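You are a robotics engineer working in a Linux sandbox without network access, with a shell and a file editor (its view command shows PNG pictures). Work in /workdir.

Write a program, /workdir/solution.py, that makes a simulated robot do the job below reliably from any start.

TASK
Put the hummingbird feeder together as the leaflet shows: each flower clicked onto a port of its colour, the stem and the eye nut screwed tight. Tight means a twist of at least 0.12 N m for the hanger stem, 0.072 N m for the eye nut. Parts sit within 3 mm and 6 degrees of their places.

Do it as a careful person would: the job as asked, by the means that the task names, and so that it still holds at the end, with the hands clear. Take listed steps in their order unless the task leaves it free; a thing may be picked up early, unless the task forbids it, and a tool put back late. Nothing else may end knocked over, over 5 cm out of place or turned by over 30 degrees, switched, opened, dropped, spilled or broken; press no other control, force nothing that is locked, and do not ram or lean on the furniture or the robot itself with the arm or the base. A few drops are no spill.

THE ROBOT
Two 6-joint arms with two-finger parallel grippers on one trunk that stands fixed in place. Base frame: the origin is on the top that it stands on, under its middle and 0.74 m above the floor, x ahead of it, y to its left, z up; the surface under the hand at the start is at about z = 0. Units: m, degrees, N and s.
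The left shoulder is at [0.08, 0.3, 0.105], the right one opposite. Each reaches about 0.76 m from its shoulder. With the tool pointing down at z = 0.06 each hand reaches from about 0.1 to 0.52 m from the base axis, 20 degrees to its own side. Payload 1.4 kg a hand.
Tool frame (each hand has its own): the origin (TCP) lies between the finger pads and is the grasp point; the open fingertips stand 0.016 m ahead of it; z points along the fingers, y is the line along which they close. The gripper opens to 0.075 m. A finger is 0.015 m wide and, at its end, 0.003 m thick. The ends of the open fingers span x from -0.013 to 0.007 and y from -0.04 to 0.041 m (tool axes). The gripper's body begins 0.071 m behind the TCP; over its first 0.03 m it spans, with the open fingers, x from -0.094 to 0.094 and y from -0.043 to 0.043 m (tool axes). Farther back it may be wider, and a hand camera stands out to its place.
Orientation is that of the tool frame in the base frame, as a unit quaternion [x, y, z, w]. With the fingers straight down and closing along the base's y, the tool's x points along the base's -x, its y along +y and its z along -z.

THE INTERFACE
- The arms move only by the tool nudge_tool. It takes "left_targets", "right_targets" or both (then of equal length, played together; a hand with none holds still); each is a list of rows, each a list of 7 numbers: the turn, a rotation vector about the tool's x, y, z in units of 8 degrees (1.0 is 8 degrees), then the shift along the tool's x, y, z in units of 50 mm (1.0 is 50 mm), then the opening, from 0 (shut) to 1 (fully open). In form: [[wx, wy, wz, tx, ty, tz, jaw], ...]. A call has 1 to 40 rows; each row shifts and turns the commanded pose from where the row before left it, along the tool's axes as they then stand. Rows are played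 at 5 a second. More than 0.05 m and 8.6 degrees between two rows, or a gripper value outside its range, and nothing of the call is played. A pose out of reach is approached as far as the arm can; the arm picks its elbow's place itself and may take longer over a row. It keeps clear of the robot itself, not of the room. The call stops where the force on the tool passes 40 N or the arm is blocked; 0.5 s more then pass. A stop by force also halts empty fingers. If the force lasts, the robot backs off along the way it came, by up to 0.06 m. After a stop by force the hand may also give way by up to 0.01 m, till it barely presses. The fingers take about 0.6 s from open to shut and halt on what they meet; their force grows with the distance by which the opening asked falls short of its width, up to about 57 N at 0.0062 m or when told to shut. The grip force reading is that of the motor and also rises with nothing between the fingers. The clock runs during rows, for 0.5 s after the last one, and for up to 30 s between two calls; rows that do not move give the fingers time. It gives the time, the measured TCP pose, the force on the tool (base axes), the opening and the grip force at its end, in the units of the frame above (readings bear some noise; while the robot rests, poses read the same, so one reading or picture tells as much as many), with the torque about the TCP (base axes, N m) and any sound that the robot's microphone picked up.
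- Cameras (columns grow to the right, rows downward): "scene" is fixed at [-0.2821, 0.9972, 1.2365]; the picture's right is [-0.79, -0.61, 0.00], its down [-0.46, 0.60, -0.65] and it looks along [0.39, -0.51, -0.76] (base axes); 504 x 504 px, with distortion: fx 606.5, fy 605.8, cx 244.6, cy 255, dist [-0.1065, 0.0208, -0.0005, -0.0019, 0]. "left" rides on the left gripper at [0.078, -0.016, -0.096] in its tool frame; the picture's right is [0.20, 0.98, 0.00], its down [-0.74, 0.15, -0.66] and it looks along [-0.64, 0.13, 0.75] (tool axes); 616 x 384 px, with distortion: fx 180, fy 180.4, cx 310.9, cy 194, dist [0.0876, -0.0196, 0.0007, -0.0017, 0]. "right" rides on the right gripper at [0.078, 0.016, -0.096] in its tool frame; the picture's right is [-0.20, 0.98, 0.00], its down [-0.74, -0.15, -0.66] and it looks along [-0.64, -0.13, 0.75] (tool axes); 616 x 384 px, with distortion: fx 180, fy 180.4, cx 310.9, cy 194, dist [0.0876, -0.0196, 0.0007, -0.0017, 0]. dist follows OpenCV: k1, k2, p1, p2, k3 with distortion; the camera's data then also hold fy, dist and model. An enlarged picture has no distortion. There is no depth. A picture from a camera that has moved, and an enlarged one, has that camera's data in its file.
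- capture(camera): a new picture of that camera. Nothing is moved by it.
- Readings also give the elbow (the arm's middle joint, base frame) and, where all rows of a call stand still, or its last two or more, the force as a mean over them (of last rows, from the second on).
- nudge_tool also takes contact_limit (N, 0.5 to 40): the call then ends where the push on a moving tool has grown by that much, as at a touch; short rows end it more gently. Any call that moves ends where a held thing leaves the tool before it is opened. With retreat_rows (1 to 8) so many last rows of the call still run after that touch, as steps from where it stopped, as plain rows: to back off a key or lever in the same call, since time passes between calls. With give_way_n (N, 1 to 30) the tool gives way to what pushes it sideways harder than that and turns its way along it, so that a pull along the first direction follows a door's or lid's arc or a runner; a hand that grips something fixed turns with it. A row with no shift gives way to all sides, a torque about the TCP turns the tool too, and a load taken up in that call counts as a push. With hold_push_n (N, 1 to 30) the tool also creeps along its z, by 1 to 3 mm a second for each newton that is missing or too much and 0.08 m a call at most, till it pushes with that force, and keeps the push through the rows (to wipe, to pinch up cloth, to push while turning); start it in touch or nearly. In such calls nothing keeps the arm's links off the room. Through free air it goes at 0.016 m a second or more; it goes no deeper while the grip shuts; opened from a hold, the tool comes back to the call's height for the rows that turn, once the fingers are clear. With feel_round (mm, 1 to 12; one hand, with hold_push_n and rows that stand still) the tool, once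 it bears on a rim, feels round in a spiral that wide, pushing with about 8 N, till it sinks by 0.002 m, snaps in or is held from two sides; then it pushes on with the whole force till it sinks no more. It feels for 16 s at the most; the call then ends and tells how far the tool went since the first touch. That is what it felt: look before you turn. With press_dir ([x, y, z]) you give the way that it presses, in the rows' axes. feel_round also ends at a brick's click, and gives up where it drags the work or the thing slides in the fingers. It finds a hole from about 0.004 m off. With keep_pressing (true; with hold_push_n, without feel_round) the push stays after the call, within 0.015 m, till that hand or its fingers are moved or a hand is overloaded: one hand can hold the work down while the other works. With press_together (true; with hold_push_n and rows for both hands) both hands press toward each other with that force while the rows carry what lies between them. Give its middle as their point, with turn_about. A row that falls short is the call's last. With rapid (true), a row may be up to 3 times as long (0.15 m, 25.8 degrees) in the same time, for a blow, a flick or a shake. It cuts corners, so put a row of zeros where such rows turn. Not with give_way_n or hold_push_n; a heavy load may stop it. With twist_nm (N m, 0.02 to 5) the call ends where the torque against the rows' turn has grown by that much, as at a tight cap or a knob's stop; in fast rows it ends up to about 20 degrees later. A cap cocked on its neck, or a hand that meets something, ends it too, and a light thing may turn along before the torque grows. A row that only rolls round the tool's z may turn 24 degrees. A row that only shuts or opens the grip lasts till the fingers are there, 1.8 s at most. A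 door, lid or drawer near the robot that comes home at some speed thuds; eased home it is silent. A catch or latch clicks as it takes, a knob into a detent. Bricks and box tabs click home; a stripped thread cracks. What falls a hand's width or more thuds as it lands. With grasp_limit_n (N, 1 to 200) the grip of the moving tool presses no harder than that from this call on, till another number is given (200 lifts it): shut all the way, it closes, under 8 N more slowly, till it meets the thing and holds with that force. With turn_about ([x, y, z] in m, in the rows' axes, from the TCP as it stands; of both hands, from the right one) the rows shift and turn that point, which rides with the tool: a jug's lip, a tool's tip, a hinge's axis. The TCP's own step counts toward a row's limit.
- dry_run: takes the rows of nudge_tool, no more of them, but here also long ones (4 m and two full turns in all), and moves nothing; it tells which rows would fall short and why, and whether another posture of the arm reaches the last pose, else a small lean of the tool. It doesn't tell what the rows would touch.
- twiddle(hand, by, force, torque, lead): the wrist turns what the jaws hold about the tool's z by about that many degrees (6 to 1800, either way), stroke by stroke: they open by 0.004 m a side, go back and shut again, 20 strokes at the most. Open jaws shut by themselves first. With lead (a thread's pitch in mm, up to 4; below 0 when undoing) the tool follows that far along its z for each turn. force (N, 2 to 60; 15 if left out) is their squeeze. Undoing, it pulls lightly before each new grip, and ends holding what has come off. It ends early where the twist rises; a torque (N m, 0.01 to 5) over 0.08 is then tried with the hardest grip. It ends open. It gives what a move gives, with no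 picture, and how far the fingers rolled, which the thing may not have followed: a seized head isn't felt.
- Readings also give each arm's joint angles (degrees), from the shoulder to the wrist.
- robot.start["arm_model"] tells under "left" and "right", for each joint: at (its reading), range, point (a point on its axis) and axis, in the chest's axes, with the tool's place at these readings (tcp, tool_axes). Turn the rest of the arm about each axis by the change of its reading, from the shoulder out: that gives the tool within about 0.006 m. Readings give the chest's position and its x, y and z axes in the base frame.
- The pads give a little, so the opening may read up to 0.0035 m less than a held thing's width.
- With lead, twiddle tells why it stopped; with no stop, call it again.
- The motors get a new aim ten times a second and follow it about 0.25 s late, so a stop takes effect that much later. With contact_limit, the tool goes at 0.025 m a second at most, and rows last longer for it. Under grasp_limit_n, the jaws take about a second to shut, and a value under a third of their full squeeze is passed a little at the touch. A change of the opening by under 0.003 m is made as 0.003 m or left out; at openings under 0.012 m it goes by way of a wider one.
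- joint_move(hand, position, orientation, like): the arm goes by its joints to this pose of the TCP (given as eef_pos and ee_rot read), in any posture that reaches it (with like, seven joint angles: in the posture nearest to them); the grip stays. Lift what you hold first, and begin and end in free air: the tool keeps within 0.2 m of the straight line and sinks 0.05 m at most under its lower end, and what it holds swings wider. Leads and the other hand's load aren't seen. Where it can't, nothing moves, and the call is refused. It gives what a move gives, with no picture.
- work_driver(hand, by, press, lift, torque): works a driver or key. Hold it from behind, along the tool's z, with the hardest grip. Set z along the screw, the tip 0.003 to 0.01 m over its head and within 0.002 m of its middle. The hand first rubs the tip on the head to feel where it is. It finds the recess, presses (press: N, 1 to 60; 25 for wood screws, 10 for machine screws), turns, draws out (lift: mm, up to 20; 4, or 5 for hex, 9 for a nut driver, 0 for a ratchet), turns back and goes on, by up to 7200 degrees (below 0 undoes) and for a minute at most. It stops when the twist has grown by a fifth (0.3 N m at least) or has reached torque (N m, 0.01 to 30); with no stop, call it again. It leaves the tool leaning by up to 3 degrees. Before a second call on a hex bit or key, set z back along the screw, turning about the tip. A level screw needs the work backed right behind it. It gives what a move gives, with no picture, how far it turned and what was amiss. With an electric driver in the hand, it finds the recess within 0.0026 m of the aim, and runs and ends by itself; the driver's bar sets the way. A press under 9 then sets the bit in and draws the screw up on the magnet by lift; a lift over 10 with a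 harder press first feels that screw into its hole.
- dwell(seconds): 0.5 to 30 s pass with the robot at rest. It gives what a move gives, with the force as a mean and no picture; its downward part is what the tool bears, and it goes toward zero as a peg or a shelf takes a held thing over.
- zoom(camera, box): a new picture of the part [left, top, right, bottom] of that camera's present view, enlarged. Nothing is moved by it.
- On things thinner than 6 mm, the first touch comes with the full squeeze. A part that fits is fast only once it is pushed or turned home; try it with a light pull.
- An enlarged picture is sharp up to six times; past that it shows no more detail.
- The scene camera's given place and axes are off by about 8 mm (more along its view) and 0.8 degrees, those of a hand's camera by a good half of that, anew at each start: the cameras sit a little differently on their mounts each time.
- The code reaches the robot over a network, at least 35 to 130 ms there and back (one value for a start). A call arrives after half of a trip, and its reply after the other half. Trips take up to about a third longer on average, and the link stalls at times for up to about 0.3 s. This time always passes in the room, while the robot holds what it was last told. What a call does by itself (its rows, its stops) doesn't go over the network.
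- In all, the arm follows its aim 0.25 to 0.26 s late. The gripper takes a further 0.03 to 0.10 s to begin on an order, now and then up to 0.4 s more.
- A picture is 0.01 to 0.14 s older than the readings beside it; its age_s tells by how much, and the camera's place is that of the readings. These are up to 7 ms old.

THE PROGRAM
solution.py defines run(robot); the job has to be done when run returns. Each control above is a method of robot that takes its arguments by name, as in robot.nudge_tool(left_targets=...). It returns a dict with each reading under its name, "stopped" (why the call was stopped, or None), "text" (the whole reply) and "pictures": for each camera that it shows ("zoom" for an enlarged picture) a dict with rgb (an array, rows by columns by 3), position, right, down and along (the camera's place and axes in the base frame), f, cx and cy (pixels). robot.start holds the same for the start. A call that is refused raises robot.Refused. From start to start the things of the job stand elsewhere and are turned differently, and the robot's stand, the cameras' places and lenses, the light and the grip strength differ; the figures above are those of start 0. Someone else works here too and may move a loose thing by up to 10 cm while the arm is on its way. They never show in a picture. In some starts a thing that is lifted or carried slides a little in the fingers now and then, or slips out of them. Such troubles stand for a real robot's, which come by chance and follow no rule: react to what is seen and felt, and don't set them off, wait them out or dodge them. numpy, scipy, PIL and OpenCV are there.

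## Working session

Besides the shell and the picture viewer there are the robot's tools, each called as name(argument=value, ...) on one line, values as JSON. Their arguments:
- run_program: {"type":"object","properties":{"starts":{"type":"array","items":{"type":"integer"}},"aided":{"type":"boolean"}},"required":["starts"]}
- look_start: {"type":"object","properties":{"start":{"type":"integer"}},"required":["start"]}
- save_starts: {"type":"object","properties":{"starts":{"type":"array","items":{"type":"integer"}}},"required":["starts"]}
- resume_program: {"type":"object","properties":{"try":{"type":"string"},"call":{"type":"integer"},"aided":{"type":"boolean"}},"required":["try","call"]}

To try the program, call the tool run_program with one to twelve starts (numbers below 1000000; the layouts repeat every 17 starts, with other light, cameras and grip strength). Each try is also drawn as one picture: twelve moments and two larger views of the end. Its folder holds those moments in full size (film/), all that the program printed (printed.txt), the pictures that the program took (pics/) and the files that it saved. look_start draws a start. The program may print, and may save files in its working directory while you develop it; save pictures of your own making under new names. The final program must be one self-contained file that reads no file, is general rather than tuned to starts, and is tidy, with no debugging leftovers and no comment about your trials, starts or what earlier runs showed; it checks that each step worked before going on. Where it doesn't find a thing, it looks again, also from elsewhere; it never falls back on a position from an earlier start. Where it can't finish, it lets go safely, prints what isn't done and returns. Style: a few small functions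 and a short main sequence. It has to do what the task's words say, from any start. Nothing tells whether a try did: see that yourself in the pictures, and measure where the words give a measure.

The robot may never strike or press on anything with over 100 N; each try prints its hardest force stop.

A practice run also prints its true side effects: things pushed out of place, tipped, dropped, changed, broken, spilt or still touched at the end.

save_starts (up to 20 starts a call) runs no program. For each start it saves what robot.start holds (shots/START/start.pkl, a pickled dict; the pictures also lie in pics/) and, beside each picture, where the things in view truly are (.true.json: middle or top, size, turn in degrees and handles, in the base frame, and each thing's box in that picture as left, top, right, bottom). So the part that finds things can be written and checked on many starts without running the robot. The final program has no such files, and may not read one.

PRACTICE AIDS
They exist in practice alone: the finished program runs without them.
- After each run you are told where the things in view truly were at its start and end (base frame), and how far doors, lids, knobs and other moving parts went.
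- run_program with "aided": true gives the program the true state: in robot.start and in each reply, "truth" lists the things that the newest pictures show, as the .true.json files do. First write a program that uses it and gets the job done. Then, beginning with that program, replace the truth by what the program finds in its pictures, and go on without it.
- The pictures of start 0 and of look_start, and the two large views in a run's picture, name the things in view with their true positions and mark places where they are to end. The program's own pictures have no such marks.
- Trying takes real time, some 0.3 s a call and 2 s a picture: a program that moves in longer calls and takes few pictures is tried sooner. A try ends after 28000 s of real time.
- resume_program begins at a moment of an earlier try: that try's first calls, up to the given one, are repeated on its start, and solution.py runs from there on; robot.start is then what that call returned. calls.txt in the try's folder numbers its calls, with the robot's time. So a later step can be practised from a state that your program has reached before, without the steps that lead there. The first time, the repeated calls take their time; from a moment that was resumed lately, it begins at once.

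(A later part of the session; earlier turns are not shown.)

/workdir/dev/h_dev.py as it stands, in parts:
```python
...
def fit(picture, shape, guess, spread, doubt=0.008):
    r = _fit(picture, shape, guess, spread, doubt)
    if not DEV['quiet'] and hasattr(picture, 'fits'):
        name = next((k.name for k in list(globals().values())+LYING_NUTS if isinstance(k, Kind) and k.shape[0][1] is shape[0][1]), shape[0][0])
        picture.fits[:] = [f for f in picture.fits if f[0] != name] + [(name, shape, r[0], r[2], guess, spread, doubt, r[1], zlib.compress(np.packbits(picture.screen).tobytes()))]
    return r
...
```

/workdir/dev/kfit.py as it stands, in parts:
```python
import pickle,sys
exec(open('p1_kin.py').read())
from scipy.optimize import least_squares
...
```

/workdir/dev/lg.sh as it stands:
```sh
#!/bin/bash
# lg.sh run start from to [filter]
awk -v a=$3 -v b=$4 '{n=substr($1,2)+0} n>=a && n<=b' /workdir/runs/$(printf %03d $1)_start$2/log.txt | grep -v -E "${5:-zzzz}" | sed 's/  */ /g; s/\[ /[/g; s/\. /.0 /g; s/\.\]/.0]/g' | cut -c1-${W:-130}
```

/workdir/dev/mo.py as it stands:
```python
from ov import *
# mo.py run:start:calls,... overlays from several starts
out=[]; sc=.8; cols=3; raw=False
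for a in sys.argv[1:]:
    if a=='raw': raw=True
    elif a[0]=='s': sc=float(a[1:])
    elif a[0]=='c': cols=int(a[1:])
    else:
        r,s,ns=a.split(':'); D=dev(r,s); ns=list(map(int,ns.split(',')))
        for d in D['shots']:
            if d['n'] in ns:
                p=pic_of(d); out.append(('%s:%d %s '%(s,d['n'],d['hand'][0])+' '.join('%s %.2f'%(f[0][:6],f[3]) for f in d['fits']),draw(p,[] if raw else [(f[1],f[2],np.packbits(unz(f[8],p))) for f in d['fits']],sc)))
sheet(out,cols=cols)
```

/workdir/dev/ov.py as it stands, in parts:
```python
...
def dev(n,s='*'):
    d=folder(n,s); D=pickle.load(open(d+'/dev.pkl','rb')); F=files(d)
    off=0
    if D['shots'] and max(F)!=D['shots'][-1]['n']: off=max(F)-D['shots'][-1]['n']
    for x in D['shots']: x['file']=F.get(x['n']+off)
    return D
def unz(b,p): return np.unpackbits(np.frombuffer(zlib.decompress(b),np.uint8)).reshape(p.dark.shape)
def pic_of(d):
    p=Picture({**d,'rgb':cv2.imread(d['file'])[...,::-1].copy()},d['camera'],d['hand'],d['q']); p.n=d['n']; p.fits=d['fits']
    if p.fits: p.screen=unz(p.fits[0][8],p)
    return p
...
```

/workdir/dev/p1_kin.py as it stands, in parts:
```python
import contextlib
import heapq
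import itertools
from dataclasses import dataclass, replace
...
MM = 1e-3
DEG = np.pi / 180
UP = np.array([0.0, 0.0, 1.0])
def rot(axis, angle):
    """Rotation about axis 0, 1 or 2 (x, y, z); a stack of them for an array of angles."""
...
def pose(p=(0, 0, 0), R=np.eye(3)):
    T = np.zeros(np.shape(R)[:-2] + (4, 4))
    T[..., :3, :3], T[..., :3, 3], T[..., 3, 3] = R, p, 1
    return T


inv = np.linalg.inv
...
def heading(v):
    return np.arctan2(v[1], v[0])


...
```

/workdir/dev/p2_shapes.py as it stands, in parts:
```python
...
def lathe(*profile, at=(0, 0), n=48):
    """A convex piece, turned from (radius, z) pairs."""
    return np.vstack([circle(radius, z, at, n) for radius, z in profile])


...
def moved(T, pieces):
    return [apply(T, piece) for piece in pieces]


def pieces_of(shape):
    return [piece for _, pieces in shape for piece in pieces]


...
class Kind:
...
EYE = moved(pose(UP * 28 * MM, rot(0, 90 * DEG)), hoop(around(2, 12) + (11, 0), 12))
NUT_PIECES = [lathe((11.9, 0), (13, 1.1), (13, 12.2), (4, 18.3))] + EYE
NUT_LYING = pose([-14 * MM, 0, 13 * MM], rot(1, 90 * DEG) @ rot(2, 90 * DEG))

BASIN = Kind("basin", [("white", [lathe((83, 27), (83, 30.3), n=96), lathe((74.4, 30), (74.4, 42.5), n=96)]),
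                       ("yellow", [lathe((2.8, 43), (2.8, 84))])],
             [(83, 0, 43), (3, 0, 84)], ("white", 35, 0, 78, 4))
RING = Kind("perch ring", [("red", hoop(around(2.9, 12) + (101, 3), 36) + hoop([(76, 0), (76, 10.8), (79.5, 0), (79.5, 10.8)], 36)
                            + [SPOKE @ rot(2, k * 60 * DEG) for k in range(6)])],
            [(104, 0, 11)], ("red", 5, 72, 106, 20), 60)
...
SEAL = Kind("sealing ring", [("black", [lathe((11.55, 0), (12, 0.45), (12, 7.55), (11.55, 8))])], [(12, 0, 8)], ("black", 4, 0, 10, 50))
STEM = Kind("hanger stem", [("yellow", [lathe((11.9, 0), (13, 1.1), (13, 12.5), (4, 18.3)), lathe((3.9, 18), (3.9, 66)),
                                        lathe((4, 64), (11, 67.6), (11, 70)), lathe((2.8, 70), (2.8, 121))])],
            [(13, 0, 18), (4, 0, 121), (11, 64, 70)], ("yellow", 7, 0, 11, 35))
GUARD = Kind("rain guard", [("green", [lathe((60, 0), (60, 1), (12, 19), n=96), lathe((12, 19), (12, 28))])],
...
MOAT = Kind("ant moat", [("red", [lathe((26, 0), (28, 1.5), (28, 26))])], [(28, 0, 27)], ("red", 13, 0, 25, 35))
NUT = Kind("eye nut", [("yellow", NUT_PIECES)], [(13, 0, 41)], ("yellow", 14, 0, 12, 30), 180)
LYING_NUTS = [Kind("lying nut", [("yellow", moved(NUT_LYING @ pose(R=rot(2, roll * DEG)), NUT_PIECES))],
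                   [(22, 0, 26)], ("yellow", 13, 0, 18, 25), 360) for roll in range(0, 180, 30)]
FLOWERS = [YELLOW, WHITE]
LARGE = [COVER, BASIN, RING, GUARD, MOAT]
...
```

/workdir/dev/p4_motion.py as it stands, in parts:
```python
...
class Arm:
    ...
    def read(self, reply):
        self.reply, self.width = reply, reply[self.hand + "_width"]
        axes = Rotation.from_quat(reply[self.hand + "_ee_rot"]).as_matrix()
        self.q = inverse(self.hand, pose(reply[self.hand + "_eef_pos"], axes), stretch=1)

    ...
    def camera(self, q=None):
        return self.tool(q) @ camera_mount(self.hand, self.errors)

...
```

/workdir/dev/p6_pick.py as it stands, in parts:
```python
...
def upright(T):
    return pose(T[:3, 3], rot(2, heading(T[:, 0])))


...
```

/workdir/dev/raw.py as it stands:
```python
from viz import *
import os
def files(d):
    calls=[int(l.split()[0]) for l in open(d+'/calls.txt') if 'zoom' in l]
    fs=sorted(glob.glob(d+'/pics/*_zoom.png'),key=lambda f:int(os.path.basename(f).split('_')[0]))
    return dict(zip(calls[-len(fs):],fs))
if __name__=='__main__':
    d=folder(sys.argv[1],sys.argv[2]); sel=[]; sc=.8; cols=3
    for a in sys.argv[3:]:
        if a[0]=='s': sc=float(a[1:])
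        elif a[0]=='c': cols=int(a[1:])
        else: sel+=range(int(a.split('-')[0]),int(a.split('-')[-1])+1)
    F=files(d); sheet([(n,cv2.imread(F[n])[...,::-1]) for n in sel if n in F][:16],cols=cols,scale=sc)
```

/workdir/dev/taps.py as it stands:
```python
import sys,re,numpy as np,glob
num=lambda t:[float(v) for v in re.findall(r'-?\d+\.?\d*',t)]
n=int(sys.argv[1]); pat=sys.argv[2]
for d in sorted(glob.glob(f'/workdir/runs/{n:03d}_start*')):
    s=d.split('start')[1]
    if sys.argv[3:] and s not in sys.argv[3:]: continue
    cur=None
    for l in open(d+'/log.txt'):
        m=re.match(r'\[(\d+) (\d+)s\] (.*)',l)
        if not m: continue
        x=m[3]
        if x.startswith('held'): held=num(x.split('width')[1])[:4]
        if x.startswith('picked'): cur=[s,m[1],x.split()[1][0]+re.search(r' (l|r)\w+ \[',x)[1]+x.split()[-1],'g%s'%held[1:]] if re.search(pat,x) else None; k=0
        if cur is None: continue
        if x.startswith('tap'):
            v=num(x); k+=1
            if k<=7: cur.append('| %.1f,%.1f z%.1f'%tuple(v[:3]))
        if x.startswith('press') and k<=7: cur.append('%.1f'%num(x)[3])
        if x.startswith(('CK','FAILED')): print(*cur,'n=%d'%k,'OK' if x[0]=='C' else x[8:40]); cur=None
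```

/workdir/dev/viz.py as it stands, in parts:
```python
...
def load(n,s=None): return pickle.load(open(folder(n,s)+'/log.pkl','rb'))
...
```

```bash
cd /workdir/dev; cat > t60.py <<'EOF'
from ov import *
np.set_printoptions(precision=1,suppress=True,linewidth=220)
knurl=lathe((11.9, 0), (13, 1.1), (13, 12.5)); cone=lathe((13,12.5),(4,18.3)); rest=STEM.shape[0][1][1:]
A=STEM.shape; B=[("yellow",[knurl]),("yellow",[cone]+rest)]
sp=(0.003, 0.003, 0.002, 0.03, 0.03, 0.1)
def old(p,G): return fit(p,A,G,sp,.005)
def split(p,G): return fit(p,B,G,sp,.005)
def best(p,G,S=A):
    a=fit(p,S,G,sp,.002); b=fit(p,S,G,sp,.005)
    return b if b[2]>a[2]+.1 else a
def bests(p,G): return best(p,G,B)
for d in sorted(glob.glob('/workdir/runs/%03d_start*'%int(sys.argv[1]))):
    s=d.split('start')[1]; D=dev(sys.argv[1],s)
    S=[(x,f) for x in D['shots'] for f in x['fits'] if f[0]=='hanger stem' and f[5][2]==.002 and f[6]==.005]
    if not S: continue
    pics=[]
    for x,f in S:
        p=pic_of(x); p.screen=unz(f[8],p); pics.append(p)
    print('start',s,len(S))
    G0=inv(pics[0].camera)@S[0][1][4]
    for m in (old,split,best,bests):
        g=G0; out=[]
        for p in pics[:14]:
            T,_,sc=m(p,p.camera@g)
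            if sc>.45: g=inv(p.camera)@T
            e=(T[:3,3]-(p.camera@G0)[:3,3]); e=(p.camera@G0)[:3,:3].T@e; out.append('%.1f,%.1f,%.1f|%d'%(*(e*1e3),sc*100))
        print(' %5s'%m.__name__,' '.join(out[:9]))
EOF
python3 t60.py 26
```

```text
start 36 6
   old -0.8,1.7,0.4|88 -1.4,1.4,0.5|86 -1.8,1.2,0.6|89 -1.4,1.4,0.5|81 -1.7,1.3,0.5|89 -1.5,1.3,0.5|88
 split -0.8,1.7,0.4|90 -1.3,1.4,0.5|89 -1.1,1.5,0.5|84 -1.0,1.5,0.5|83 -1.2,1.5,0.4|83 -1.1,1.5,0.5|85
  best -0.8,1.6,0.4|88 -1.4,1.3,0.4|86 -1.7,1.2,0.7|84 -1.3,1.3,0.5|83 -1.7,1.3,0.5|87 -1.5,1.3,0.5|88
 bests -0.8,1.7,0.4|93 -1.2,1.5,0.3|87 -1.1,1.6,0.3|82 -1.1,1.6,0.4|82 -1.2,1.7,0.3|76 -1.1,1.6,0.4|78
start 51 4
   old -1.4,0.9,-0.2|88 -1.4,1.0,0.5|93 -1.4,0.7,-0.2|100 -1.2,0.9,-0.5|94
 split -1.4,1.0,-0.3|93 -1.4,0.8,0.3|98 -1.4,0.9,-0.4|98 -1.1,1.0,-0.5|94
  best -1.4,0.9,-0.2|91 -1.3,1.0,0.4|96 -1.3,0.7,-0.2|96 -1.2,1.0,-0.4|94
 bests -1.4,1.0,-0.3|90 -1.3,0.8,0.3|97 -1.3,0.8,-0.3|96 -1.1,1.0,-0.5|94
start 52 4
   old -0.5,0.5,0.5|95 -0.9,0.4,0.7|87 -0.9,0.5,1.2|89 -1.0,0.6,1.1|88
 split -0.4,0.5,0.5|96 -0.5,0.4,0.6|80 -0.5,0.6,0.7|83 -0.7,0.5,0.9|83
  best -0.5,0.5,0.5|94 -0.8,0.4,0.8|88 -0.8,0.5,1.2|89 -1.1,0.5,1.2|87
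 bests -0.4,0.5,0.5|96 -0.5,0.4,0.6|87 -0.6,0.5,0.8|88 -0.6,0.5,1.0|84
start 54 8
   old 0.2,-0.1,0.5|95 0.0,-0.2,0.6|78 -0.2,-0.3,0.7|79 0.1,-0.3,0.6|83 -0.1,-0.3,0.6|83 0.1,-0.3,0.7|86 -0.0,-0.4,0.6|80 -0.0,-0.2,0.6|82
 split 0.3,-0.1,0.4|97 0.2,-0.3,0.5|77 0.1,-0.3,0.6|81 0.2,-0.2,0.6|85 0.1,-0.2,0.6|85 0.1,-0.2,0.7|81 0.1,-0.2,0.5|79 0.1,-0.2,0.6|79
  best 0.2,-0.1,0.5|97 0.0,-0.2,0.6|78 -0.0,-0.3,0.6|77 0.1,-0.2,0.6|84 -0.2,-0.2,0.6|85 0.1,-0.2,0.7|82 -0.1,-0.3,0.7|79 -0.1,-0.3,0.6|77
 bests 0.3,-0.1,0.5|97 0.2,-0.2,0.6|76 0.1,-0.3,0.6|74 0.2,-0.2,0.6|80 0.1,-0.2,0.6|82 0.1,-0.2,0.7|85 0.1,-0.2,0.5|80 0.1,-0.2,0.6|80
start 55 14
   old -0.0,0.7,0.1|97 4.1,0.0,0.7|81 4.6,0.3,1.1|73 6.5,0.1,-1.4|70 5.1,0.4,-0.0|65 4.8,0.6,0.8|75 6.5,0.3,-1.7|73 4.2,0.3,1.0|76 6.4,0.1,-1.3|77
 split 0.1,0.7,-0.1|97 3.1,-0.1,0.3|64 0.9,0.7,-1.3|80 -0.2,0.6,0.9|87 0.7,0.6,-1.1|83 1.1,0.6,-1.5|87 0.7,0.6,-0.4|88 1.0,0.5,-1.0|90 -0.5,0.8,1.3|84
  best -0.0,0.8,0.1|98 1.0,0.9,-1.3|84 -0.8,0.9,0.6|81 0.1,0.6,0.1|85 0.2,0.8,-1.1|81 1.3,0.9,-1.8|78 1.6,0.7,-1.9|83 1.5,0.5,-1.4|88 1.1,0.8,-1.2|84
 bests 0.1,0.7,-0.0|97 0.7,0.7,-1.0|84 0.9,0.7,-1.5|80 -0.3,0.6,1.1|86 0.2,0.7,-0.3|76 0.8,0.6,-0.9|80 0.4,0.6,0.1|89 0.8,0.5,-0.7|89 -0.8,0.8,1.9|85
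start 56 26
   old -0.1,-0.3,-0.6|100 2.0,2.2,0.5|79 2.1,2.8,1.0|76 1.6,2.5,1.6|77 2.3,2.4,1.4|79 2.2,2.8,1.3|77 0.5,0.4,-1.3|84 2.4,2.3,1.2|81 2.1,2.8,1.6|79
 split 0.1,-0.2,-1.0|99 0.6,0.3,-1.9|80 0.7,0.4,-2.2|82 0.7,0.4,-1.8|89 0.8,0.5,-2.3|84 0.7,0.5,-2.0|77 0.6,0.5,-2.1|74 3.0,2.6,-0.1|61 0.6,0.5,-2.1|79
  best -0.5,-0.8,0.5|98 0.6,0.6,-1.2|87 0.5,0.5,-1.9|88 0.6,0.5,-1.5|75 0.6,0.6,-2.2|87 0.7,0.7,-1.8|84 0.6,0.4,-2.1|83 0.8,0.5,-1.4|89 0.6,0.6,-2.5|77
 bests -0.3,-0.6,-0.1|99 0.5,0.2,-1.7|87 0.7,0.4,-2.3|81 0.6,0.4,-1.8|81 0.8,0.6,-2.4|89 0.7,0.5,-2.0|76 0.6,0.4,-2.2|74 0.7,0.3,-1.7|78 0.6,0.6,-2.4|79
start 59 4
   old 0.4,-0.8,0.1|89 0.1,-0.7,0.1|87 0.1,-0.9,-0.1|84 -0.0,-1.1,-0.0|82
 split 0.5,-0.8,0.0|92 0.4,-0.6,-0.2|83 0.6,-0.5,-0.5|81 0.6,-0.7,-0.4|77
  best 0.4,-0.8,0.0|88 0.0,-0.9,0.1|85 0.1,-0.9,-0.1|85 -0.0,-1.2,-0.0|84
 bests 0.5,-0.7,0.0|90 0.4,-0.6,-0.0|87 0.7,-0.6,-0.5|84 0.5,-0.8,-0.2|83
start 64 4
   old 0.0,-0.6,1.0|85 -0.6,-0.7,1.1|84 -0.4,-0.6,1.1|83 -0.3,-0.7,0.9|86
 split 0.1,-0.6,1.0|89 -0.3,-0.7,0.9|87 -0.4,-0.4,1.1|87 -0.0,-0.5,0.7|91
  best -0.0,-0.6,1.0|85 -0.6,-0.7,1.1|80 -0.6,-0.4,1.3|86 -0.1,-0.5,0.8|90
 bests 0.0,-0.6,1.0|90 -0.2,-0.6,0.9|80 -0.3,-0.4,1.1|93 -0.1,-0.5,0.9|91
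start 66 4
   old 0.5,-0.6,0.9|97 0.2,-0.8,1.1|98 0.4,-0.6,1.0|96 0.5,-0.8,1.0|92
 split 0.5,-0.6,0.9|98 0.3,-0.8,1.1|95 0.4,-0.7,1.0|95 0.5,-0.7,1.0|89
  best 0.5,-0.6,0.9|97 0.2,-0.8,1.1|96 0.4,-0.6,1.1|96 0.6,-0.8,1.0|92
 bests 0.6,-0.6,0.8|98 0.3,-0.8,1.1|95 0.4,-0.7,1.0|95 0.5,-0.7,1.0|90
```

```bash
cd /workdir/dev; cat > t61.py <<'EOF'
from ov import *
np.set_printoptions(precision=1,suppress=True,linewidth=220)
knurl=lathe((11.9, 0), (13, 1.1), (13, 12.2)); cone=lathe((13,12.2),(4,18.3))
A=NUT.shape; B=[("yellow",[knurl]),("yellow",[cone]+EYE)]
sp=(0.003, 0.003, 0.0001, 0.003, 0.003, 0.1)
def old(p,G): return fit(p,A,G,sp,.005)
def split(p,G): return fit(p,B,G,sp,.005)
def best(p,G,S=A):
    a=fit(p,S,G,sp,.002); b=fit(p,S,G,sp,.005)
    return b if b[2]>a[2]+.1 else a
def bests(p,G): return best(p,G,B)
for d in sorted(glob.glob('/workdir/runs/%03d_start*'%int(sys.argv[1]))):
    s=d.split('start')[1]; D=dev(sys.argv[1],s)
    S=[(x,f) for x in D['shots'] for f in x['fits'] if f[0]=='eye nut' and f[5][2]==.0001 and f[6]==.005]
    if not S: continue
    pics=[]
    for x,f in S:
        p=pic_of(x); p.screen=unz(f[8],p); pics.append(p)
    print('start',s,[p.n for p in pics[:9]])
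    G0=inv(pics[0].camera)@S[0][1][4]
    for m in (old,split,best,bests):
        g=G0; out=[]
        for p in pics[:9]:
            T,_,sc=m(p,p.camera@g)
            if sc>.45: g=inv(p.camera)@T
            e=(T[:3,3]-(p.camera@G0)[:3,3]); h=heading(p.camera[:3,2]); e=rot(2,-h)@e; out.append('%.1f,%.1f|%d'%(*(e[:2]*1e3),sc*100))
        print(' %5s'%m.__name__,' '.join(out[:9]))
EOF
python3 t61.py 26; python3 taps.py 26 "eye nut" 2>&1 | head -40
```

```text
start 36 [577, 579, 581, 583, 586, 590, 593, 597, 600]
   old 0.3,1.5|91 0.5,1.5|89 -0.5,1.4|94 -0.6,1.5|91 -0.7,1.5|92 -0.7,1.4|93 -1.0,1.5|92 -1.0,1.5|90 -1.0,1.5|93
 split 0.3,1.6|87 0.5,1.6|82 -0.6,1.5|94 -0.7,1.5|88 -0.7,1.5|88 -0.8,1.5|86 -1.0,1.5|91 -0.9,1.5|87 -1.1,1.5|90
  best 0.3,1.5|91 0.5,1.5|90 -0.5,1.4|94 -0.6,1.5|91 -0.7,1.4|91 -0.8,1.4|93 -1.1,1.5|90 -1.0,1.5|90 -1.1,1.5|91
 bests 0.2,1.6|89 0.5,1.6|83 -0.5,1.5|94 -0.6,1.5|90 -0.7,1.5|88 -0.8,1.5|86 -1.0,1.5|90 -0.9,1.5|90 -1.1,1.5|90
start 51 [668, 670, 672, 674, 677, 683, 686, 692, 695]
   old 1.1,1.6|94 1.1,1.6|94 -2.4,1.5|81 -1.0,1.4|94 -0.5,1.4|91 -0.0,1.3|95 -0.1,1.3|92 0.1,1.4|93 0.0,1.3|95
 split 1.1,1.6|91 1.1,1.6|92 -0.6,1.4|85 -0.0,1.3|93 -0.1,1.3|93 0.5,1.2|94 0.0,1.2|93 0.2,1.2|91 -0.0,1.3|95
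  best 1.1,1.6|95 1.1,1.6|95 -2.2,1.6|79 -0.8,1.5|94 -0.4,1.4|91 0.1,1.3|97 -0.1,1.4|87 0.2,1.4|93 -0.0,1.4|92
 bests 1.0,1.6|92 1.1,1.6|91 -0.7,1.4|88 -0.0,1.3|95 -0.0,1.3|91 0.4,1.2|94 0.1,1.2|95 0.2,1.2|93 -0.0,1.2|95
start 52 [631, 633, 635, 637, 640, 644, 647, 653, 656]
   old 0.3,-0.3|92 0.4,-0.3|90 0.0,-0.4|89 0.0,-0.3|94 -0.2,-0.3|79 -0.2,-0.3|85 -0.8,-0.1|81 -0.2,-0.2|92 -1.0,-0.1|82
 split 0.5,-0.2|93 0.6,-0.3|88 0.2,-0.3|68 0.3,-0.3|88 -0.2,-0.1|72 0.1,-0.4|84 -0.3,-0.1|72 0.2,-0.2|84 -0.5,-0.2|74
  best 0.3,-0.3|90 0.3,-0.3|90 -0.1,-0.4|88 -0.0,-0.2|94 -0.2,-0.3|83 -0.3,-0.3|87 -0.9,-0.2|78 -0.2,-0.2|92 -0.9,-0.1|83
 bests 0.5,-0.2|93 0.6,-0.3|88 0.2,-0.3|68 0.3,-0.3|88 -0.2,-0.1|72 0.1,-0.4|84 -0.4,-0.1|72 0.2,-0.2|87 -0.4,-0.1|73
start 54 [883, 885, 887, 889, 892]
   old -1.2,0.5|93 -0.7,0.5|95 -0.9,0.4|92 -1.1,0.4|93 -1.1,0.4|95
 split -1.1,0.5|90 -0.7,0.5|94 -0.9,0.3|90 -1.0,0.4|89 -0.8,0.4|95
  best -1.4,0.5|91 -0.8,0.4|95 -1.0,0.4|92 -1.2,0.4|91 -1.1,0.4|95
 bests -1.2,0.4|88 -0.7,0.5|93 -0.9,0.3|89 -1.0,0.4|89 -0.9,0.4|95
start 59 [626, 628, 630, 632, 635]
   old 1.3,0.1|87 1.0,0.1|94 0.6,0.1|83 0.6,-0.0|87 0.0,-0.1|93
 split 1.6,0.2|87 1.3,0.1|88 0.7,-0.0|86 0.6,-0.2|87 0.2,-0.3|92
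  best 1.3,0.1|88 1.0,0.1|93 0.6,0.1|86 0.6,-0.0|87 -0.0,-0.1|93
 bests 1.4,0.1|83 1.1,0.0|87 0.6,-0.1|83 0.5,-0.2|84 0.0,-0.4|89
start 64 [532, 534, 536, 538, 541]
   old 1.0,-0.3|92 0.8,-0.3|94 0.1,-0.3|96 -0.0,-0.4|97 -0.2,-0.4|85
 split 1.1,-0.2|90 0.9,-0.2|89 -0.1,-0.5|95 0.1,-0.5|96 -0.4,-0.5|91
  best 1.1,-0.2|84 0.8,-0.3|91 0.0,-0.3|96 -0.0,-0.4|97 -0.2,-0.4|85
 bests 1.1,-0.2|89 0.9,-0.3|89 -0.1,-0.5|95 0.1,-0.5|96 -0.5,-0.5|91
start 66 [574, 576, 578, 580, 583]
   old 4.1,0.4|95 4.3,0.4|96 4.1,0.3|95 4.0,0.2|93 3.7,0.2|90
 split 4.2,0.5|91 4.3,0.4|93 3.9,0.3|94 3.9,0.2|92 3.6,0.2|94
  best 4.0,0.4|95 4.3,0.4|95 4.1,0.3|95 4.0,0.2|93 3.6,0.2|95
 bests 4.2,0.4|92 4.3,0.4|94 3.9,0.3|94 3.9,0.2|88 3.5,0.2|92
36 579 el23 g[3.5, 0.2, 18.5] | -1.3,-0.5 z6.3 n=1 OK
51 670 el23 g[1.3, 0.3, 17.9] | 0.2,0.7 z12.0 | 2.2,-0.2 z11.8 | -0.4,-0.9 z5.2 n=3 OK
52 633 er23 g[3.3, -0.3, 17.6] | 0.9,0.1 z11.8 | 1.8,-0.2 z11.8 | -1.1,-0.2 z5.0 n=3 OK
54 885 el23 g[4.5, 0.2, 17.3] | -1.5,-0.4 z5.7 n=1 OK
59 628 el23 g[3.1, 0.4, 18.5] | -0.4,0.3 z5.2 n=1 OK
64 534 el23 g[3.6, 0.3, 19.6] | 0.5,0.1 z4.5 n=1 OK
66 576 el24 g[0.5, 0.4, 18.3] | -0.9,-0.3 z5.8 n=1 OK
```

```bash
cd /workdir/dev; cat > t62.py <<'EOF'
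from ov import *
np.set_printoptions(precision=1,suppress=True,linewidth=220)
ring=moved(pose(UP*30.3*MM),RING.shape[0][1]); pin=BASIN.shape[1]; rim=("white",[lathe((74.4,41.1),(74.4,42.5),n=96)])
PIN=(0.002,0.002,1e-5,1e-4,1e-4,1e-4)
num=lambda t:[float(v) for v in re.findall(r'-?\d+\.?\d*',t)]
for d in sorted(glob.glob('/workdir/runs/%03d_start*'%int(sys.argv[1]))):
    s=d.split('start')[1]; D=dev(sys.argv[1],s); L=open(d+'/log.txt').read().split('\n')
    ck={l.split('CK ')[1].split()[0]:int(l[1:].split()[0]) for l in L if ' CK ' in l}
    a,b=ck['1'],ck.get('2',ck['1']+60)
    S=[(x,f) for x in D['shots'] for f in x['fits'] if a<x['n']<b and f[0]=='basin'][:5]
    st=pickle.load(open(d+'/ck_1.pkl','rb')); fd=st['parts'][st['feeder']]; R=fd['kind'][1][1][1]; G=fd['pose']
    print('start',s,'taps',[num(l.split('] ',1)[1])[:3] for l in L if ' tap ' in l and a<int(l[1:].split()[0])<b][:3])
    print('   old',*['%s %d'%((f[2]-G)[:3,3]*1e3,f[3]*100) for x,f in S])
    for name in ('mixed','baked'):
        T=G; out=[]; shape=[("red",R),rim,pin]
        for k,(x,f) in enumerate(S):
            p=pic_of(x); p.screen=unz(f[8],p); doubt=f[6]
            g=upright(T); g[2,3]=np.clip(g[2,3],-.003,.003)
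            T,_,sc=fit(p,shape,g,(doubt,doubt,doubt/3,.01,.01,.3),doubt)
            if k==0:
                Tp,_,sp=fit(p,[pin],T,PIN,.003); Tw,_,sw=fit(p,[rim,pin],T,PIN,.003); Tr,_,sr=fit(p,[("red",R),("",rim[1])],T,PIN,.003)
                out.append('pin %s %d rim+pin %s %d ring %s %d ||'%((Tp-T)[:2,3]*1e3,sp*100,(Tw-T)[:2,3]*1e3,sw*100,(Tr-T)[:2,3]*1e3,sr*100))
                if name=='baked': shape=[("red",moved(inv(Tw)@Tr,R)),rim,pin]; T,_,sc=fit(p,shape,Tw,(doubt,doubt,doubt/3,.01,.01,.3),.003); out=[]
            out.append('%s %d'%((T-G)[:3,3]*1e3,sc*100))
        print(' ',name,*out)
EOF
python3 t62.py 26 | sed 's/  */ /g; s/\[ /[/g'
```

```text
start 36 taps [[-0.3, 0.0, 35.3]]
 old [-0.5 -2.1 -1.2] 96 [0.9 -2.9 -0.3] 90 [1.3 -3.2 -0.3] 92 [0.9 -2.7 0.2] 93 [-0.5 -1.9 -0.1] 94
 mixed pin [0.1 -0.1] 98 rim+pin [-0.1 -0.4] 95 ring [0. 0.1] 95 || [-0.5 -1.3 -0.8] 90 [0.4 -1.8 1.1] 80 [1. -2.2 0.8] 78 [0.5 -1.7 1.5] 81 [-1. -0.8 0.7] 79
 baked [-1.2 -1.5 -0.3] 95 [0.3 -2.4 1.1] 76 [0.9 -2.7 0.7] 81 [0.4 -2.2 1.6] 84 [-1.1 -1.3 0.6] 84
start 51 taps [[-0.6, -0.6, 34.7]]
 old [1.3 0.9 0.7] 90 [1.3 0.9 0.7] 0 [1.3 0.9 0.7] 0
 mixed pin [-0. -0.] 98 rim+pin [-0.2 0. ] 94 ring [0.1 -0. ] 91 || [1.3 0.3 1.8] 91 [-0.5 -0.6 1.1] 100 [0.5 -1. 1.1] 100
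 baked [0.9 0.1 2.1] 93 [-0.7 -0.5 1.5] 100 [0.3 -0.9 1.4] 98
start 52 taps [[0.4, 0.2, 35.4]]
 old [-1.5 -0. -0.2] 95 [-1.5 -0. -0.2] 0 [0.2 0.1 -0.1] 82
 mixed pin [-0. -0.5] 100 rim+pin [-0. -0.6] 98 ring [0. 0.1] 92 || [-1.8 0.3 1.1] 93 [-0.7 0.2 0.9] 100 [-0.3 0.4 0.6] 100
 baked [-1.8 -0.4 1.3] 93 [-0.8 -0.6 1. ] 100 [-0.3 -0.3 0.6] 100
start 54 taps [[0.0, 0.1, 33.6]]
 old [0.6 -1.9 -0.7] 91 [-0.1 -0.2 -0.6] 76 [-0.2 1.6 -0.5] 81
 mixed pin [-1. 0.1] 98 rim+pin [-1.3 -0.2] 98 ring [0.1 0. ] 96 || [1.8 -1.2 -0.4] 90 [0.8 0.3 0.9] 100 [0.6 2.2 0.4] 100
 baked [0.1 -1.1 0.3] 97 [-0.5 0.1 1. ] 100 [-0.7 1.9 0.5] 100
start 55 taps [[-0.5, -0.3, 35.2]]
 old [0.6 -1.8 -0.4] 89 [0.6 -1.8 -0.4] 0 [0.6 -0.3 -0.3] 78
 mixed pin [-0.2 0.2] 98 rim+pin [-0.6 0.2] 96 ring [0.1 0. ] 93 || [1.3 -1.6 -0.2] 91 [0.4 -0. 1. ] 99 [1. 0.1 0.8] 98
 baked [0.6 -1. 0.3] 95 [-0.3 0.2 1. ] 99 [0.4 0.3 0.8] 100
start 56 taps [[-1.2, 0.0, 34.0]]
 old [-0.8 0.7 0.2] 87 [-0.4 -1.1 1. ] 88 [-0.1 -0.6 0.7] 89
 mixed pin [-0.3 -0.3] 98 rim+pin [-0. -0.] 96 ring [0. 0.] 94 || [-1.4 -0.2 1.7] 94 [-0.9 -1.3 1.1] 99 [-0.6 -0.9 0.8] 87
 baked [-1.4 -0.2 1.7] 94 [-0.9 -1.4 1.1] 99 [-0.6 -1. 0.8] 87
start 57 taps [[0.3, 0.2, 35.8]]
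 old [-2.8 -1.5 -1.9] 100 [-2.4 -2.7 -1.8] 66 [-2.3 -1.5 -1.8] 87
 mixed pin [-0. -0.1] 100 rim+pin [-0.1 -0.2] 99 ring [0.4 0.2] 91 || [-2.5 -1.8 -1.3] 91 [-1.5 -2.9 -1. ] 99 [-1.6 -2. -1.5] 92
 baked [-2.7 -2.3 -0.9] 96 [-2. -3.3 -0.9] 98 [-2. -2.3 -1.5] 92
start 59 taps [[0.1, 0.1, 35.8]]
 old [1.1 1.9 0.2] 92 [1.1 1.9 0.2] 0 [1.4 0.2 0.3] 86
 mixed pin [-0.7 -0.4] 96 rim+pin [-1.2 -0.5] 97 ring [0.1 0.1] 92 || [2.5 2. 0.5] 88 [1.7 -0.7 1.2] 100 [2.4 -0. 0.5] 99
 baked [1. 1. 1.3] 94 [0.4 -1.2 1.4] 100 [1.1 -0.6 0.6] 97
start 62 taps [[0.3, 0.4, 46.7], [1.3, 0.9, 46.7]]
 old [4.4 -2.8 -9.1] 68 [4.4 -2.8 -9.1] 0 [1.6 3.1 -9.1] 57 [6.2 -0.4 -9.3] 80 [7.1 -2.1 -9.3] 60
 mixed pin [-0.7 0.1] 96 rim+pin [-0.4 0.1] 95 ring [0.1 -0. ] 95 || [-2.6 -2.4 -0.7] 95 [-2. -4.1 0.1] 98 [-2.3 -3.1 -0.7] 94 [-1.7 -4. -0.3] 94 [-0.6 -5.1 -1. ] 93
 baked [-3. -2.2 -0.6] 95 [-2.4 -4. 0.1] 99 [-2.7 -2.9 -0.7] 93 [-2.2 -3.9 -0.4] 95 [-1. -4.9 -0.9] 94
start 64 taps [[-0.4, -0.2, 36.0]]
 old [0.5 0.5 -0.9] 97 [-0.7 0.2 -0.1] 87 [0.8 -0.7 -0.2] 88
 mixed pin [-0. -0.1] 100 rim+pin [-0.7 0. ] 96 ring [0.1 0.1] 94 || [1.2 1.1 -1. ] 88 [-0.5 1.2 1.1] 99 [1.3 0.4 0.7] 95
 baked [0.1 1.4 -0.4] 93 [-1.2 1.2 1.2] 98 [0.5 0.3 0.7] 95
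start 65 taps [[-0.4, -0.1, 35.5], [0.8, 0.1, 34.8], [-2.8, -0.1, 47.1]]
 old [3.1 -3.9 -6.5] 100 [3.1 -3.9 -6.5] 0 [0.4 -0.2 -6. ] 80 [0.4 -0.2 -6. ] 0 [0.7 -0.2 -5.9] 61
 mixed pin [-0. -0.] 98 rim+pin [0.1 -0. ] 99 ring [-0.1 0. ] 94 || [1.1 0.2 0.5] 96 [-0.7 0.2 0.6] 98 [0.3 0. 0.6] 96 [-0.8 0.2 0.6] 98 [0.4 -0.2 0.5] 99
 baked [1.3 0. 0.4] 95 [-0.5 0.2 0.6] 98 [0.5 -0. 0.8] 94 [-0.6 0.2 0.9] 100 [0.6 -0.3 0.6] 99
start 66 taps [[0.6, 0.4, 38.3]]
 old [0.8 -1.1 -1.9] 94 [2.5 -2.3 -1.7] 73 [1.9 -1.9 -1.6] 90
 mixed pin [-1.5 -0.6] 98 rim+pin [-1.4 -0.5] 97 ring [0.1 0. ] 96 || [1.2 -1.2 -0.7] 91 [3.3 -2.5 0. ] 100 [3. -2. -0.6] 100
 baked [-0.3 -1.6 -0.6] 96 [1.8 -2.9 0. ] 100 [1.5 -2.5 -0.6] 100
```

```bash
cd /workdir/dev; cat > t63.py <<'EOF'
import glob,re,sys
num=lambda t:[float(v) for v in re.findall(r'-?\d+\.?\d*',t)]
rows=[]
for r in sys.argv[1:]:
  for d in sorted(glob.glob('/workdir/runs/%03d_start*'%int(r))):
    s=d.split('start')[1]; cur=None
    for l in open(d+'/log.txt'):
        x=l.split('] ',1)[-1]
        if x.startswith('tap'): v=num(x); cur=[s,l.split()[0],v[2],v[-1],[]]
        elif x.startswith('press') and cur: v=num(x); cur[4].append(v[3])
        elif x.startswith('click') and cur: rows.append((x.split()[1],cur)); cur=None
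        elif 'not click' in x: rows.append(('FAIL',cur)); cur=None
for k in ('True','False','FAIL'):
    R=sorted([c for a,c in rows if a==k],key=lambda c:c[2]-c[4][0]); print(k,len(R))
    for c in (R if len(R)<34 else R[:12]+R[-4:]): print('  ',c[0],c[1],'tap',c[2],'F',c[3],'drops',[round(c[2]-z,1) for z in c[4]])
EOF
python3 t63.py 25 26; grep -h "look basin False\|look cover False" /workdir/runs/026*/log.txt | wc -l; python3 - <<'EOF'
import glob,collections
C=collections.Counter()
for d in glob.glob('/workdir/runs/026_start*'):
    k=None
    for l in open(d+'/log.txt'):
        x=l.split('] ',1)[-1]
        if x.startswith('picked'): k=' '.join(x.split()[1:3])
        if x.startswith('look basin'): C[k,x.split()[2]]+=1
print(sorted(C.items(),key=str))
EOF
```

```text
True 59
   36 [247 tap 5.6 F 7.8 drops [2.0, 6.8]
   55 [182 tap 5.1 F 4.3 drops [2.3, 8.7]
   55 [210 tap 7.0 F 7.6 drops [2.5, 7.3]
   52 [339 tap 7.0 F 2.2 drops [2.6, 5.7, 10.2]
   52 [311 tap 5.3 F 5.4 drops [2.7, 7.6]
   54 [449 tap 5.8 F 0.5 drops [2.7, 8.8]
   51 [326 tap 5.2 F 6.3 drops [2.7, 7.5]
   36 [320 tap 5.6 F 8.3 drops [2.8, 7.9]
   52 [168 tap 5.0 F 6.0 drops [2.8, 8.1]
   52 [196 tap 4.0 F 5.9 drops [2.8, 7.8]
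   64 [121 tap 5.5 F 4.4 drops [2.8, 7.7]
   59 [130 tap 5.1 F 5.1 drops [2.9, 8.3]
   56 [185 tap 6.0 F 4.2 drops [4.4, 9.6]
   55 [125 tap 5.7 F 6.6 drops [7.1]
   52 [376 tap 6.3 F 7.7 drops [7.2]
   66 [124 tap 5.3 F 5.8 drops [7.6]
False 8
   51 [279 tap 6.4 F 7.9 drops [1.0]
   54 [320 tap 10.5 F 8.1 drops [1.8]
   54 [392 tap 10.0 F 6.6 drops [1.8]
   54 [374 tap 10.5 F 4.9 drops [1.9]
   54 [417 tap 10.9 F 8.0 drops [2.0]
   54 [302 tap 11.0 F 8.1 drops [2.1]
   54 [363 tap 9.0 F 7.7 drops [3.8]
   54 [345 tap 9.0 F 7.5 drops [4.1]
FAIL 3
   52 [120 tap 5.2 F 5.9 drops [0.9, 1.6, 2.4, 6.0]
   54 [491 tap 5.6 F 7.1 drops [1.2, 2.1, 4.5, 8.8]
   54 [537 tap 6.1 F 7.4 drops [1.4, 2.3, 4.3, 9.0]
127
[(('ant moat', 'True'), 58), (('basin left', 'True'), 8), (('basin right', 'True'), 5), (('cover left', 'False'), 37), (('cover left', 'True'), 43), (('cover right', 'False'), 90), (('cover right', 'True'), 109), (('eye nut', 'True'), 140), (('hanger stem', 'True'), 154), (('perch ring', 'True'), 54), (('rain guard', 'True'), 46), (('sealing ring', 'True'), 104), (('white flower', 'True'), 189), (('yellow flower', 'True'), 155)]
```

```bash
cd /workdir/dev; grep -h "~" /workdir/runs/026*/log.txt | grep -v snap | sed 's/^\[[0-9]* [0-9]*s\] *//' | cut -c1-330 | sort | uniq | head -24; ls /workdir/runs/*/dry.pkl; python3 - <<'EOF'
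import pickle,glob,re,collections
O=pickle.load(open(glob.glob('/workdir/runs/*/dry.pkl')[-1],'rb'))
C=collections.Counter(re.sub(r'-?\d+\.?\d*','#',o[3])[:420] for o in O)
for k,v in C.most_common(7): print(v,k)
EOF
```

```text
          ~~~~~~^^^^^^^^^^^^^^^^^^^^^^^^^^^^^^^^^^^^^^^^^^
          ~~~~~~^^^^^^^^^^^^^^^^^^^^^^^^^^^^^^^^^^^^^^^^^^^
          ~~~~~~^^^^^^^^^^^^^^^^^^^^^^^^^^^^^^^^^^^^^^^^^^^^^^^
    ~~~~^^^^^^^
    ~~~~~^^^^^^^
    ~~~~~^^^^^^^^^^^^^^^^^^^
    ~~~~~~^^^^^^^^^^^^^
    ~~~~~~~^^^^^^^^^^^
    ~~~~~~~~~~~~^^^^^^^^^^^
~ nudge_tool None left hand out of reach, approached as far as the arm can: row 1 (row 1: the arm would meet the robot's body; short by 0.004 m and 1.0 degrees)
~ nudge_tool None left hand out of reach, approached as far as the arm can: row 1 (row 1: the arm would meet the robot's body; short by 0.017 m and 2.0 degrees)
~ nudge_tool None left hand out of reach, approached as far as the arm can: row 2 (row 2: the arm would meet the other arm; short by 0.009 m and 1.0 degrees)
~ nudge_tool None left hand out of reach, approached as far as the arm can: row 2 (row 2: the arm would meet the robot's body; short by 0.005 m and 0.0 degrees)
~ nudge_tool None left hand out of reach, approached as far as the arm can: row 2 (row 2: the arm would meet the robot's body; short by 0.009 m and 1.0 degrees)
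~ nudge_tool None left hand out of reach, approached as far as the arm can: row 26 (row 26: the arm would meet the robot's body; short by 0.003 m and 1.0 degrees)
~ nudge_tool None left hand out of reach, approached as far as the arm can: row 4 (row 4: the arm would meet the robot's body; short by 0.007 m and 0.0 degrees)
~ nudge_tool None right hand out of reach, approached as far as the arm can: row 1 (row 1: the arm would meet the robot's body; short by 0.004 m and 2.0 degrees)
~ nudge_tool None right hand out of reach, approached as far as the arm can: row 1 (row 1: the arm would meet the robot's body; short by 0.007 m and 0.0 degrees)
~ nudge_tool None right hand out of reach, approached as far as the arm can: row 1 (row 1: the arm would meet the robot's body; short by 0.008 m and 0.0 degrees)
~ nudge_tool None right hand out of reach, approached as far as the arm can: row 1 (row 1: the arm would meet the robot's body; short by 0.011 m and 1.0 degrees)
~ nudge_tool None right hand out of reach, approached as far as the arm can: row 1 (row 1: the arm would meet the robot's body; short by 0.012 m and 0.0 degrees)
~ nudge_tool None right hand out of reach, approached as far as the arm can: row 1 (row 1: the arm would meet the robot's body; short by 0.014 m and 3.0 degrees)
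~ nudge_tool None right hand out of reach, approached as far as the arm can: row 2 (row 2: the arm would meet the robot's body; short by 0.004 m and 4.0 degrees)
~ nudge_tool None right hand out of reach, approached as far as the arm can: row 2 (row 2: the arm would meet the robot's body; short by 0.007 m and 2.0 degrees)
/workdir/runs/024_start0/dry.pkl
504 every row is in reach
188 right hand would fall short: row # (row #: the arm would meet the robot's body; short by # m and # degrees; no clear posture reaches the last pose from here; it does with the tool turned by [#, #, #] degrees about the base axes)
113 right hand would fall short: row # (row #: the arm would meet the robot's body; short by # m and # degrees; no clear posture reaches the last pose from here)
62 right hand would fall short: row #, # (row #: the arm would meet the robot's body; short by # m and # degrees; no clear posture reaches the last pose from here)
41 right hand would fall short: row #, #, #, #, #, # (row #: the arm would meet the robot's body; short by # m and # degrees; no clear posture reaches the last pose from here; it does with the tool turned by [#, #, #] degrees about the base axes)
41 right hand would fall short: row #, #, #, #, #, #, # (row #: the arm would meet the robot's body; short by # m and # degrees; another posture of the arm reaches the last pose)
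37 right hand would fall short: row #, #, #, #, #, # (row #: the arm would meet the robot's body; short by # m and # degrees; another posture of the arm reaches the last pose)
```

```bash
cd /workdir/dev; ./lg.sh 26 56 640 672; grep -c "picked lying" /workdir/runs/02[56]*/log.txt | sed 's/.*runs.//; s/.log.txt//' | tr '\n' ' '; python3 mo.py 26:56:650,652,656,660,664 c3
```

```text
[640 790s] creep [-0.5 -0.0 41.5] tilt [-0.4 0.0 ] F [0.3, 0.4, 1.5]
[641 791s] creep [-0.1 0.1 39.2] tilt [-0.0 -0.1] F [-0.2, 0.4, 1.7]
[641 791s] aligned [-0.1 0.1 39.2] tilt [-0.0 -0.1] F [-0.2, 0.4, 1.7]
[642 792s] tap [-0.0 0.3 30.3] tilt [0.6 -0.1] F [-0.6, 0.2, 1.5]
[643 794s] slid [0.7 0.3 1.2] tilt [-1.1 0.1] F [1.0, -2.3, 5.5]
[646 798s] look basin True [253.4 81.5 0.5] tilt [0.3 0.1]
[646 798s] CK 14 mount ant moat real 1930 cpu 40
[646 798s] no direct pick
[648 805s] travel left [45.0 43.0 -24.0 -45.0 31.0 48.0] lean 40
[649 805s] look lying nut True [383.2 729.9 2.2] tilt [0.3 -0.7]
[651 806s] look lying nut True [379.9 731.8 2.5] tilt [-0.0 -0.9]
[656 811s] held 0.76 width 25.0 [2.4 -0.2 23.9] tilt [-0.3 3.7]
[656 811s] picked lying nut left [379.9 731.8] lean 39
[657 816s] travel left [-4.0 -27.0 60.0 -76.0 7.0 9.0] lean 43
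[661 821s] look lying nut True [352.5 303.5 -0.6] tilt [-0.7 0.1]
[661 821s] put down
[663 824s] travel left [3.0 29.0 -3.0 -12.0 -3.0 12.0] lean 15
[664 824s] look lying nut False [352.5 303.5 -0.6] tilt [-0.7 0.1]
[664 824s] FAILED: the lying nut is not where it was
[665 826s] travel left [0.0 0.0 0.0 -6.0 0.0 0.0] lean 5
[667 829s] travel left [0.0 0.0 0.0 -6.0 0.0 90.0] lean 7
[668 829s] FOUND eye nut [343.8 299.9 -0.0 ]
[670 833s] travel left [2.0 -6.0 36.0 -52.0 -12.0 -25.0] lean 24
[671 833s] look eye nut False [343.8 299.9 -0.0 ] tilt [0.0 0.0]
[671 833s] FAILED: the eye nut is not where it was
[672 835s] travel left [0.0 0.0 0.0 -6.0 0.0 0.0] lean 6
025_start34:0 025_start35:1 025_start36:1 025_start38:0 025_start40:0 025_start41:1 025_start42:1 025_start45:2 025_start47:1 025_start48:2 025_start49:0 025_start50:1 026_start36:1 026_start51:2 026_start52:1 026_start54:1 026_start55:0 026_start56:1 026_start57:0 026_start59:2 026_start62:0 026_start64:1 026_start65:0 026_start66:2 
```

```bash
cd /workdir/dev; python3 mo.py 26:56:649,651,656,661,664,671 c3 s0.8
```

```text
(no output)
```

View /tmp/a.png

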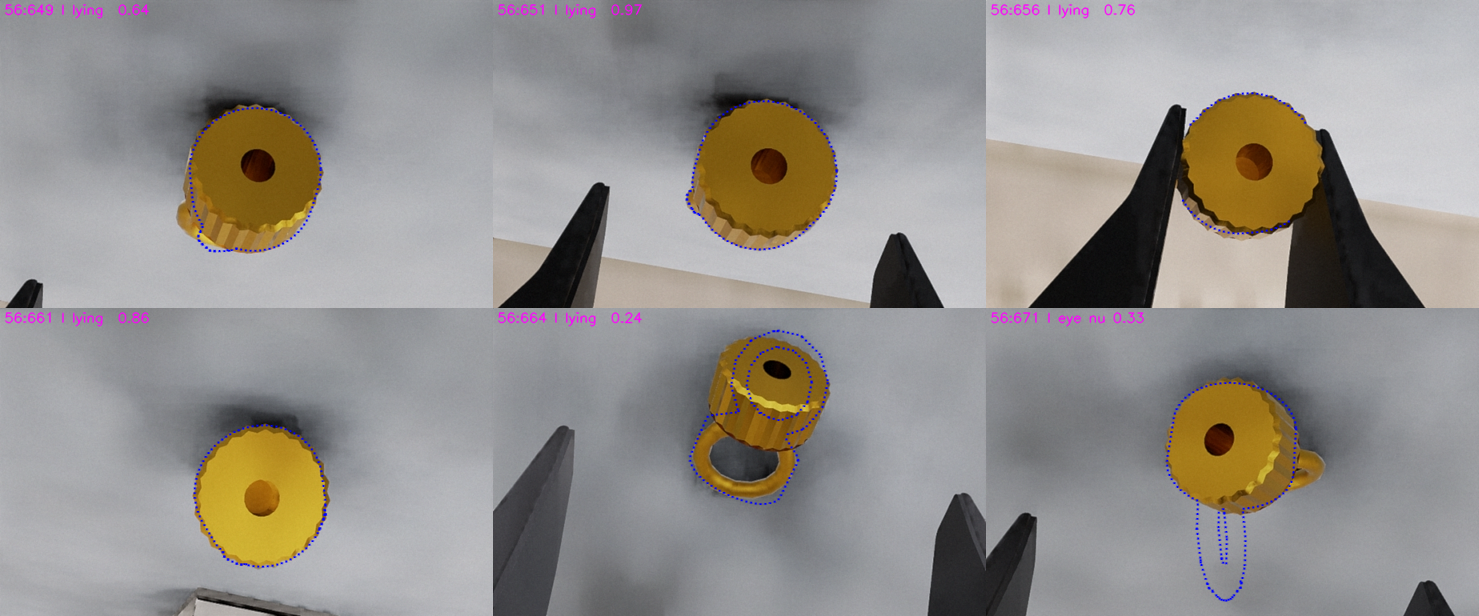

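```bash
cd /workdir/dev; mkdir -p bak8; cp p[1-8]*.py xt.py h_dev.py bak8/; python3 - <<'EOF'
import re
def sub(f,a,b,n=1):
    s=open(f).read(); assert s.count(a)>=1,(f,a); assert n==0 or s.count(a)==n,(f,a,s.count(a)); open(f,'w').write(s.replace(a,b))
sub('p1_kin.py','import contextlib\n','import contextlib\nimport copy\n')
# shapes
sub('p2_shapes.py','''NUT_PIECES = [lathe((11.9, 0), (13, 1.1), (13, 12.2), (4, 18.3))] + EYE
NUT_LYING = pose([-14 * MM, 0, 13 * MM], rot(1, 90 * DEG) @ rot(2, 90 * DEG))
''','''KNURL = [("yellow", [lathe((11.9, 0), (13, 1.1), (13, 12.3))])]  # it mirrors what is round it, so its upper edge counts as well
CONE = lathe((13, 12.3), (4, 18.3))
NUT_RESTS = [pose(np.array(at) * MM, rot(1, (90 + dip) * DEG) @ rot(2, (90 + roll) * DEG))  # on its side, or tipped onto its eye
             for at, dip, roll in [((-14, 0, 13), 0, roll) for roll in range(0, 180, 30)] + [((-13.6, 0, 16.6), 22, 0)]]
''')
sub('p2_shapes.py','''STEM = Kind("hanger stem", [("yellow", [lathe((11.9, 0), (13, 1.1), (13, 12.5), (4, 18.3)), lathe((3.9, 18), (3.9, 66)),
                                        lathe((4, 64), (11, 67.6), (11, 70)), lathe((2.8, 70), (2.8, 121))])],
''','''STEM = Kind("hanger stem", KNURL + [("yellow", [CONE, lathe((3.9, 18), (3.9, 66)), lathe((4, 64), (11, 67.6), (11, 70)),
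                                                lathe((2.8, 70), (2.8, 121))])],
''')
sub('p2_shapes.py','''NUT = Kind("eye nut", [("yellow", NUT_PIECES)], [(13, 0, 41)], ("yellow", 14, 0, 12, 30), 180)
LYING_NUTS = [Kind("lying nut", [("yellow", moved(NUT_LYING @ pose(R=rot(2, roll * DEG)), NUT_PIECES))],
                   [(22, 0, 26)], ("yellow", 13, 0, 18, 25), 360) for roll in range(0, 180, 30)]
''','''NUT = Kind("eye nut", KNURL + [("yellow", [CONE] + EYE)], [(13, 0, 41)], ("yellow", 14, 0, 12, 30), 180)
LYING_NUTS = [Kind("lying nut", [("yellow", moved(T, pieces_of(NUT.shape)))], [(22, 0, 26)], ("yellow", 13, 0, 18, 25), 360) for T in NUT_RESTS]
NUTS = [NUT, *LYING_NUTS]
''')
EOF
grep -n "shape\[0\]\|shape\[:1\]\|shape\[-1\]\|shape\[1" p[1-8]*.py
```

```text
p3_vision.py:18:        self.size = np.array(self.rgb.shape[1::-1])
p3_vision.py:93:    zoom = picture.f / np.linalg.norm(apply(T, np.vstack(shape[-1][1]).mean(0)) - picture.camera[:3, 3])  # pixels per m
p3_vision.py:132:        guess = fit(picture, kind.shape[:1], guess, spread, doubt)[0]
p3_vision.py:143:    T, covariance, score = fit(picture, YELLOW.shape[1:], poses[contrast.argmax()], (0.001, 0.001, 1e-5, 1e-4, 1e-4, 1e-4), 0.001)
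p3_vision.py:186:    mask = silhouette(picture, kind.shape[0][1], T)[2]
p7_mount.py:139:        return replace(feeder, shape=[feeder.shape[0], ("", shape[0][1]), feeder.shape[1]], body=body)
p7_mount.py:141:        return Kind(feeder.name, [shape[0], feeder.shape[1], *shape[1:]], body, ("red", 45, 0, 77, 50), 120)
```

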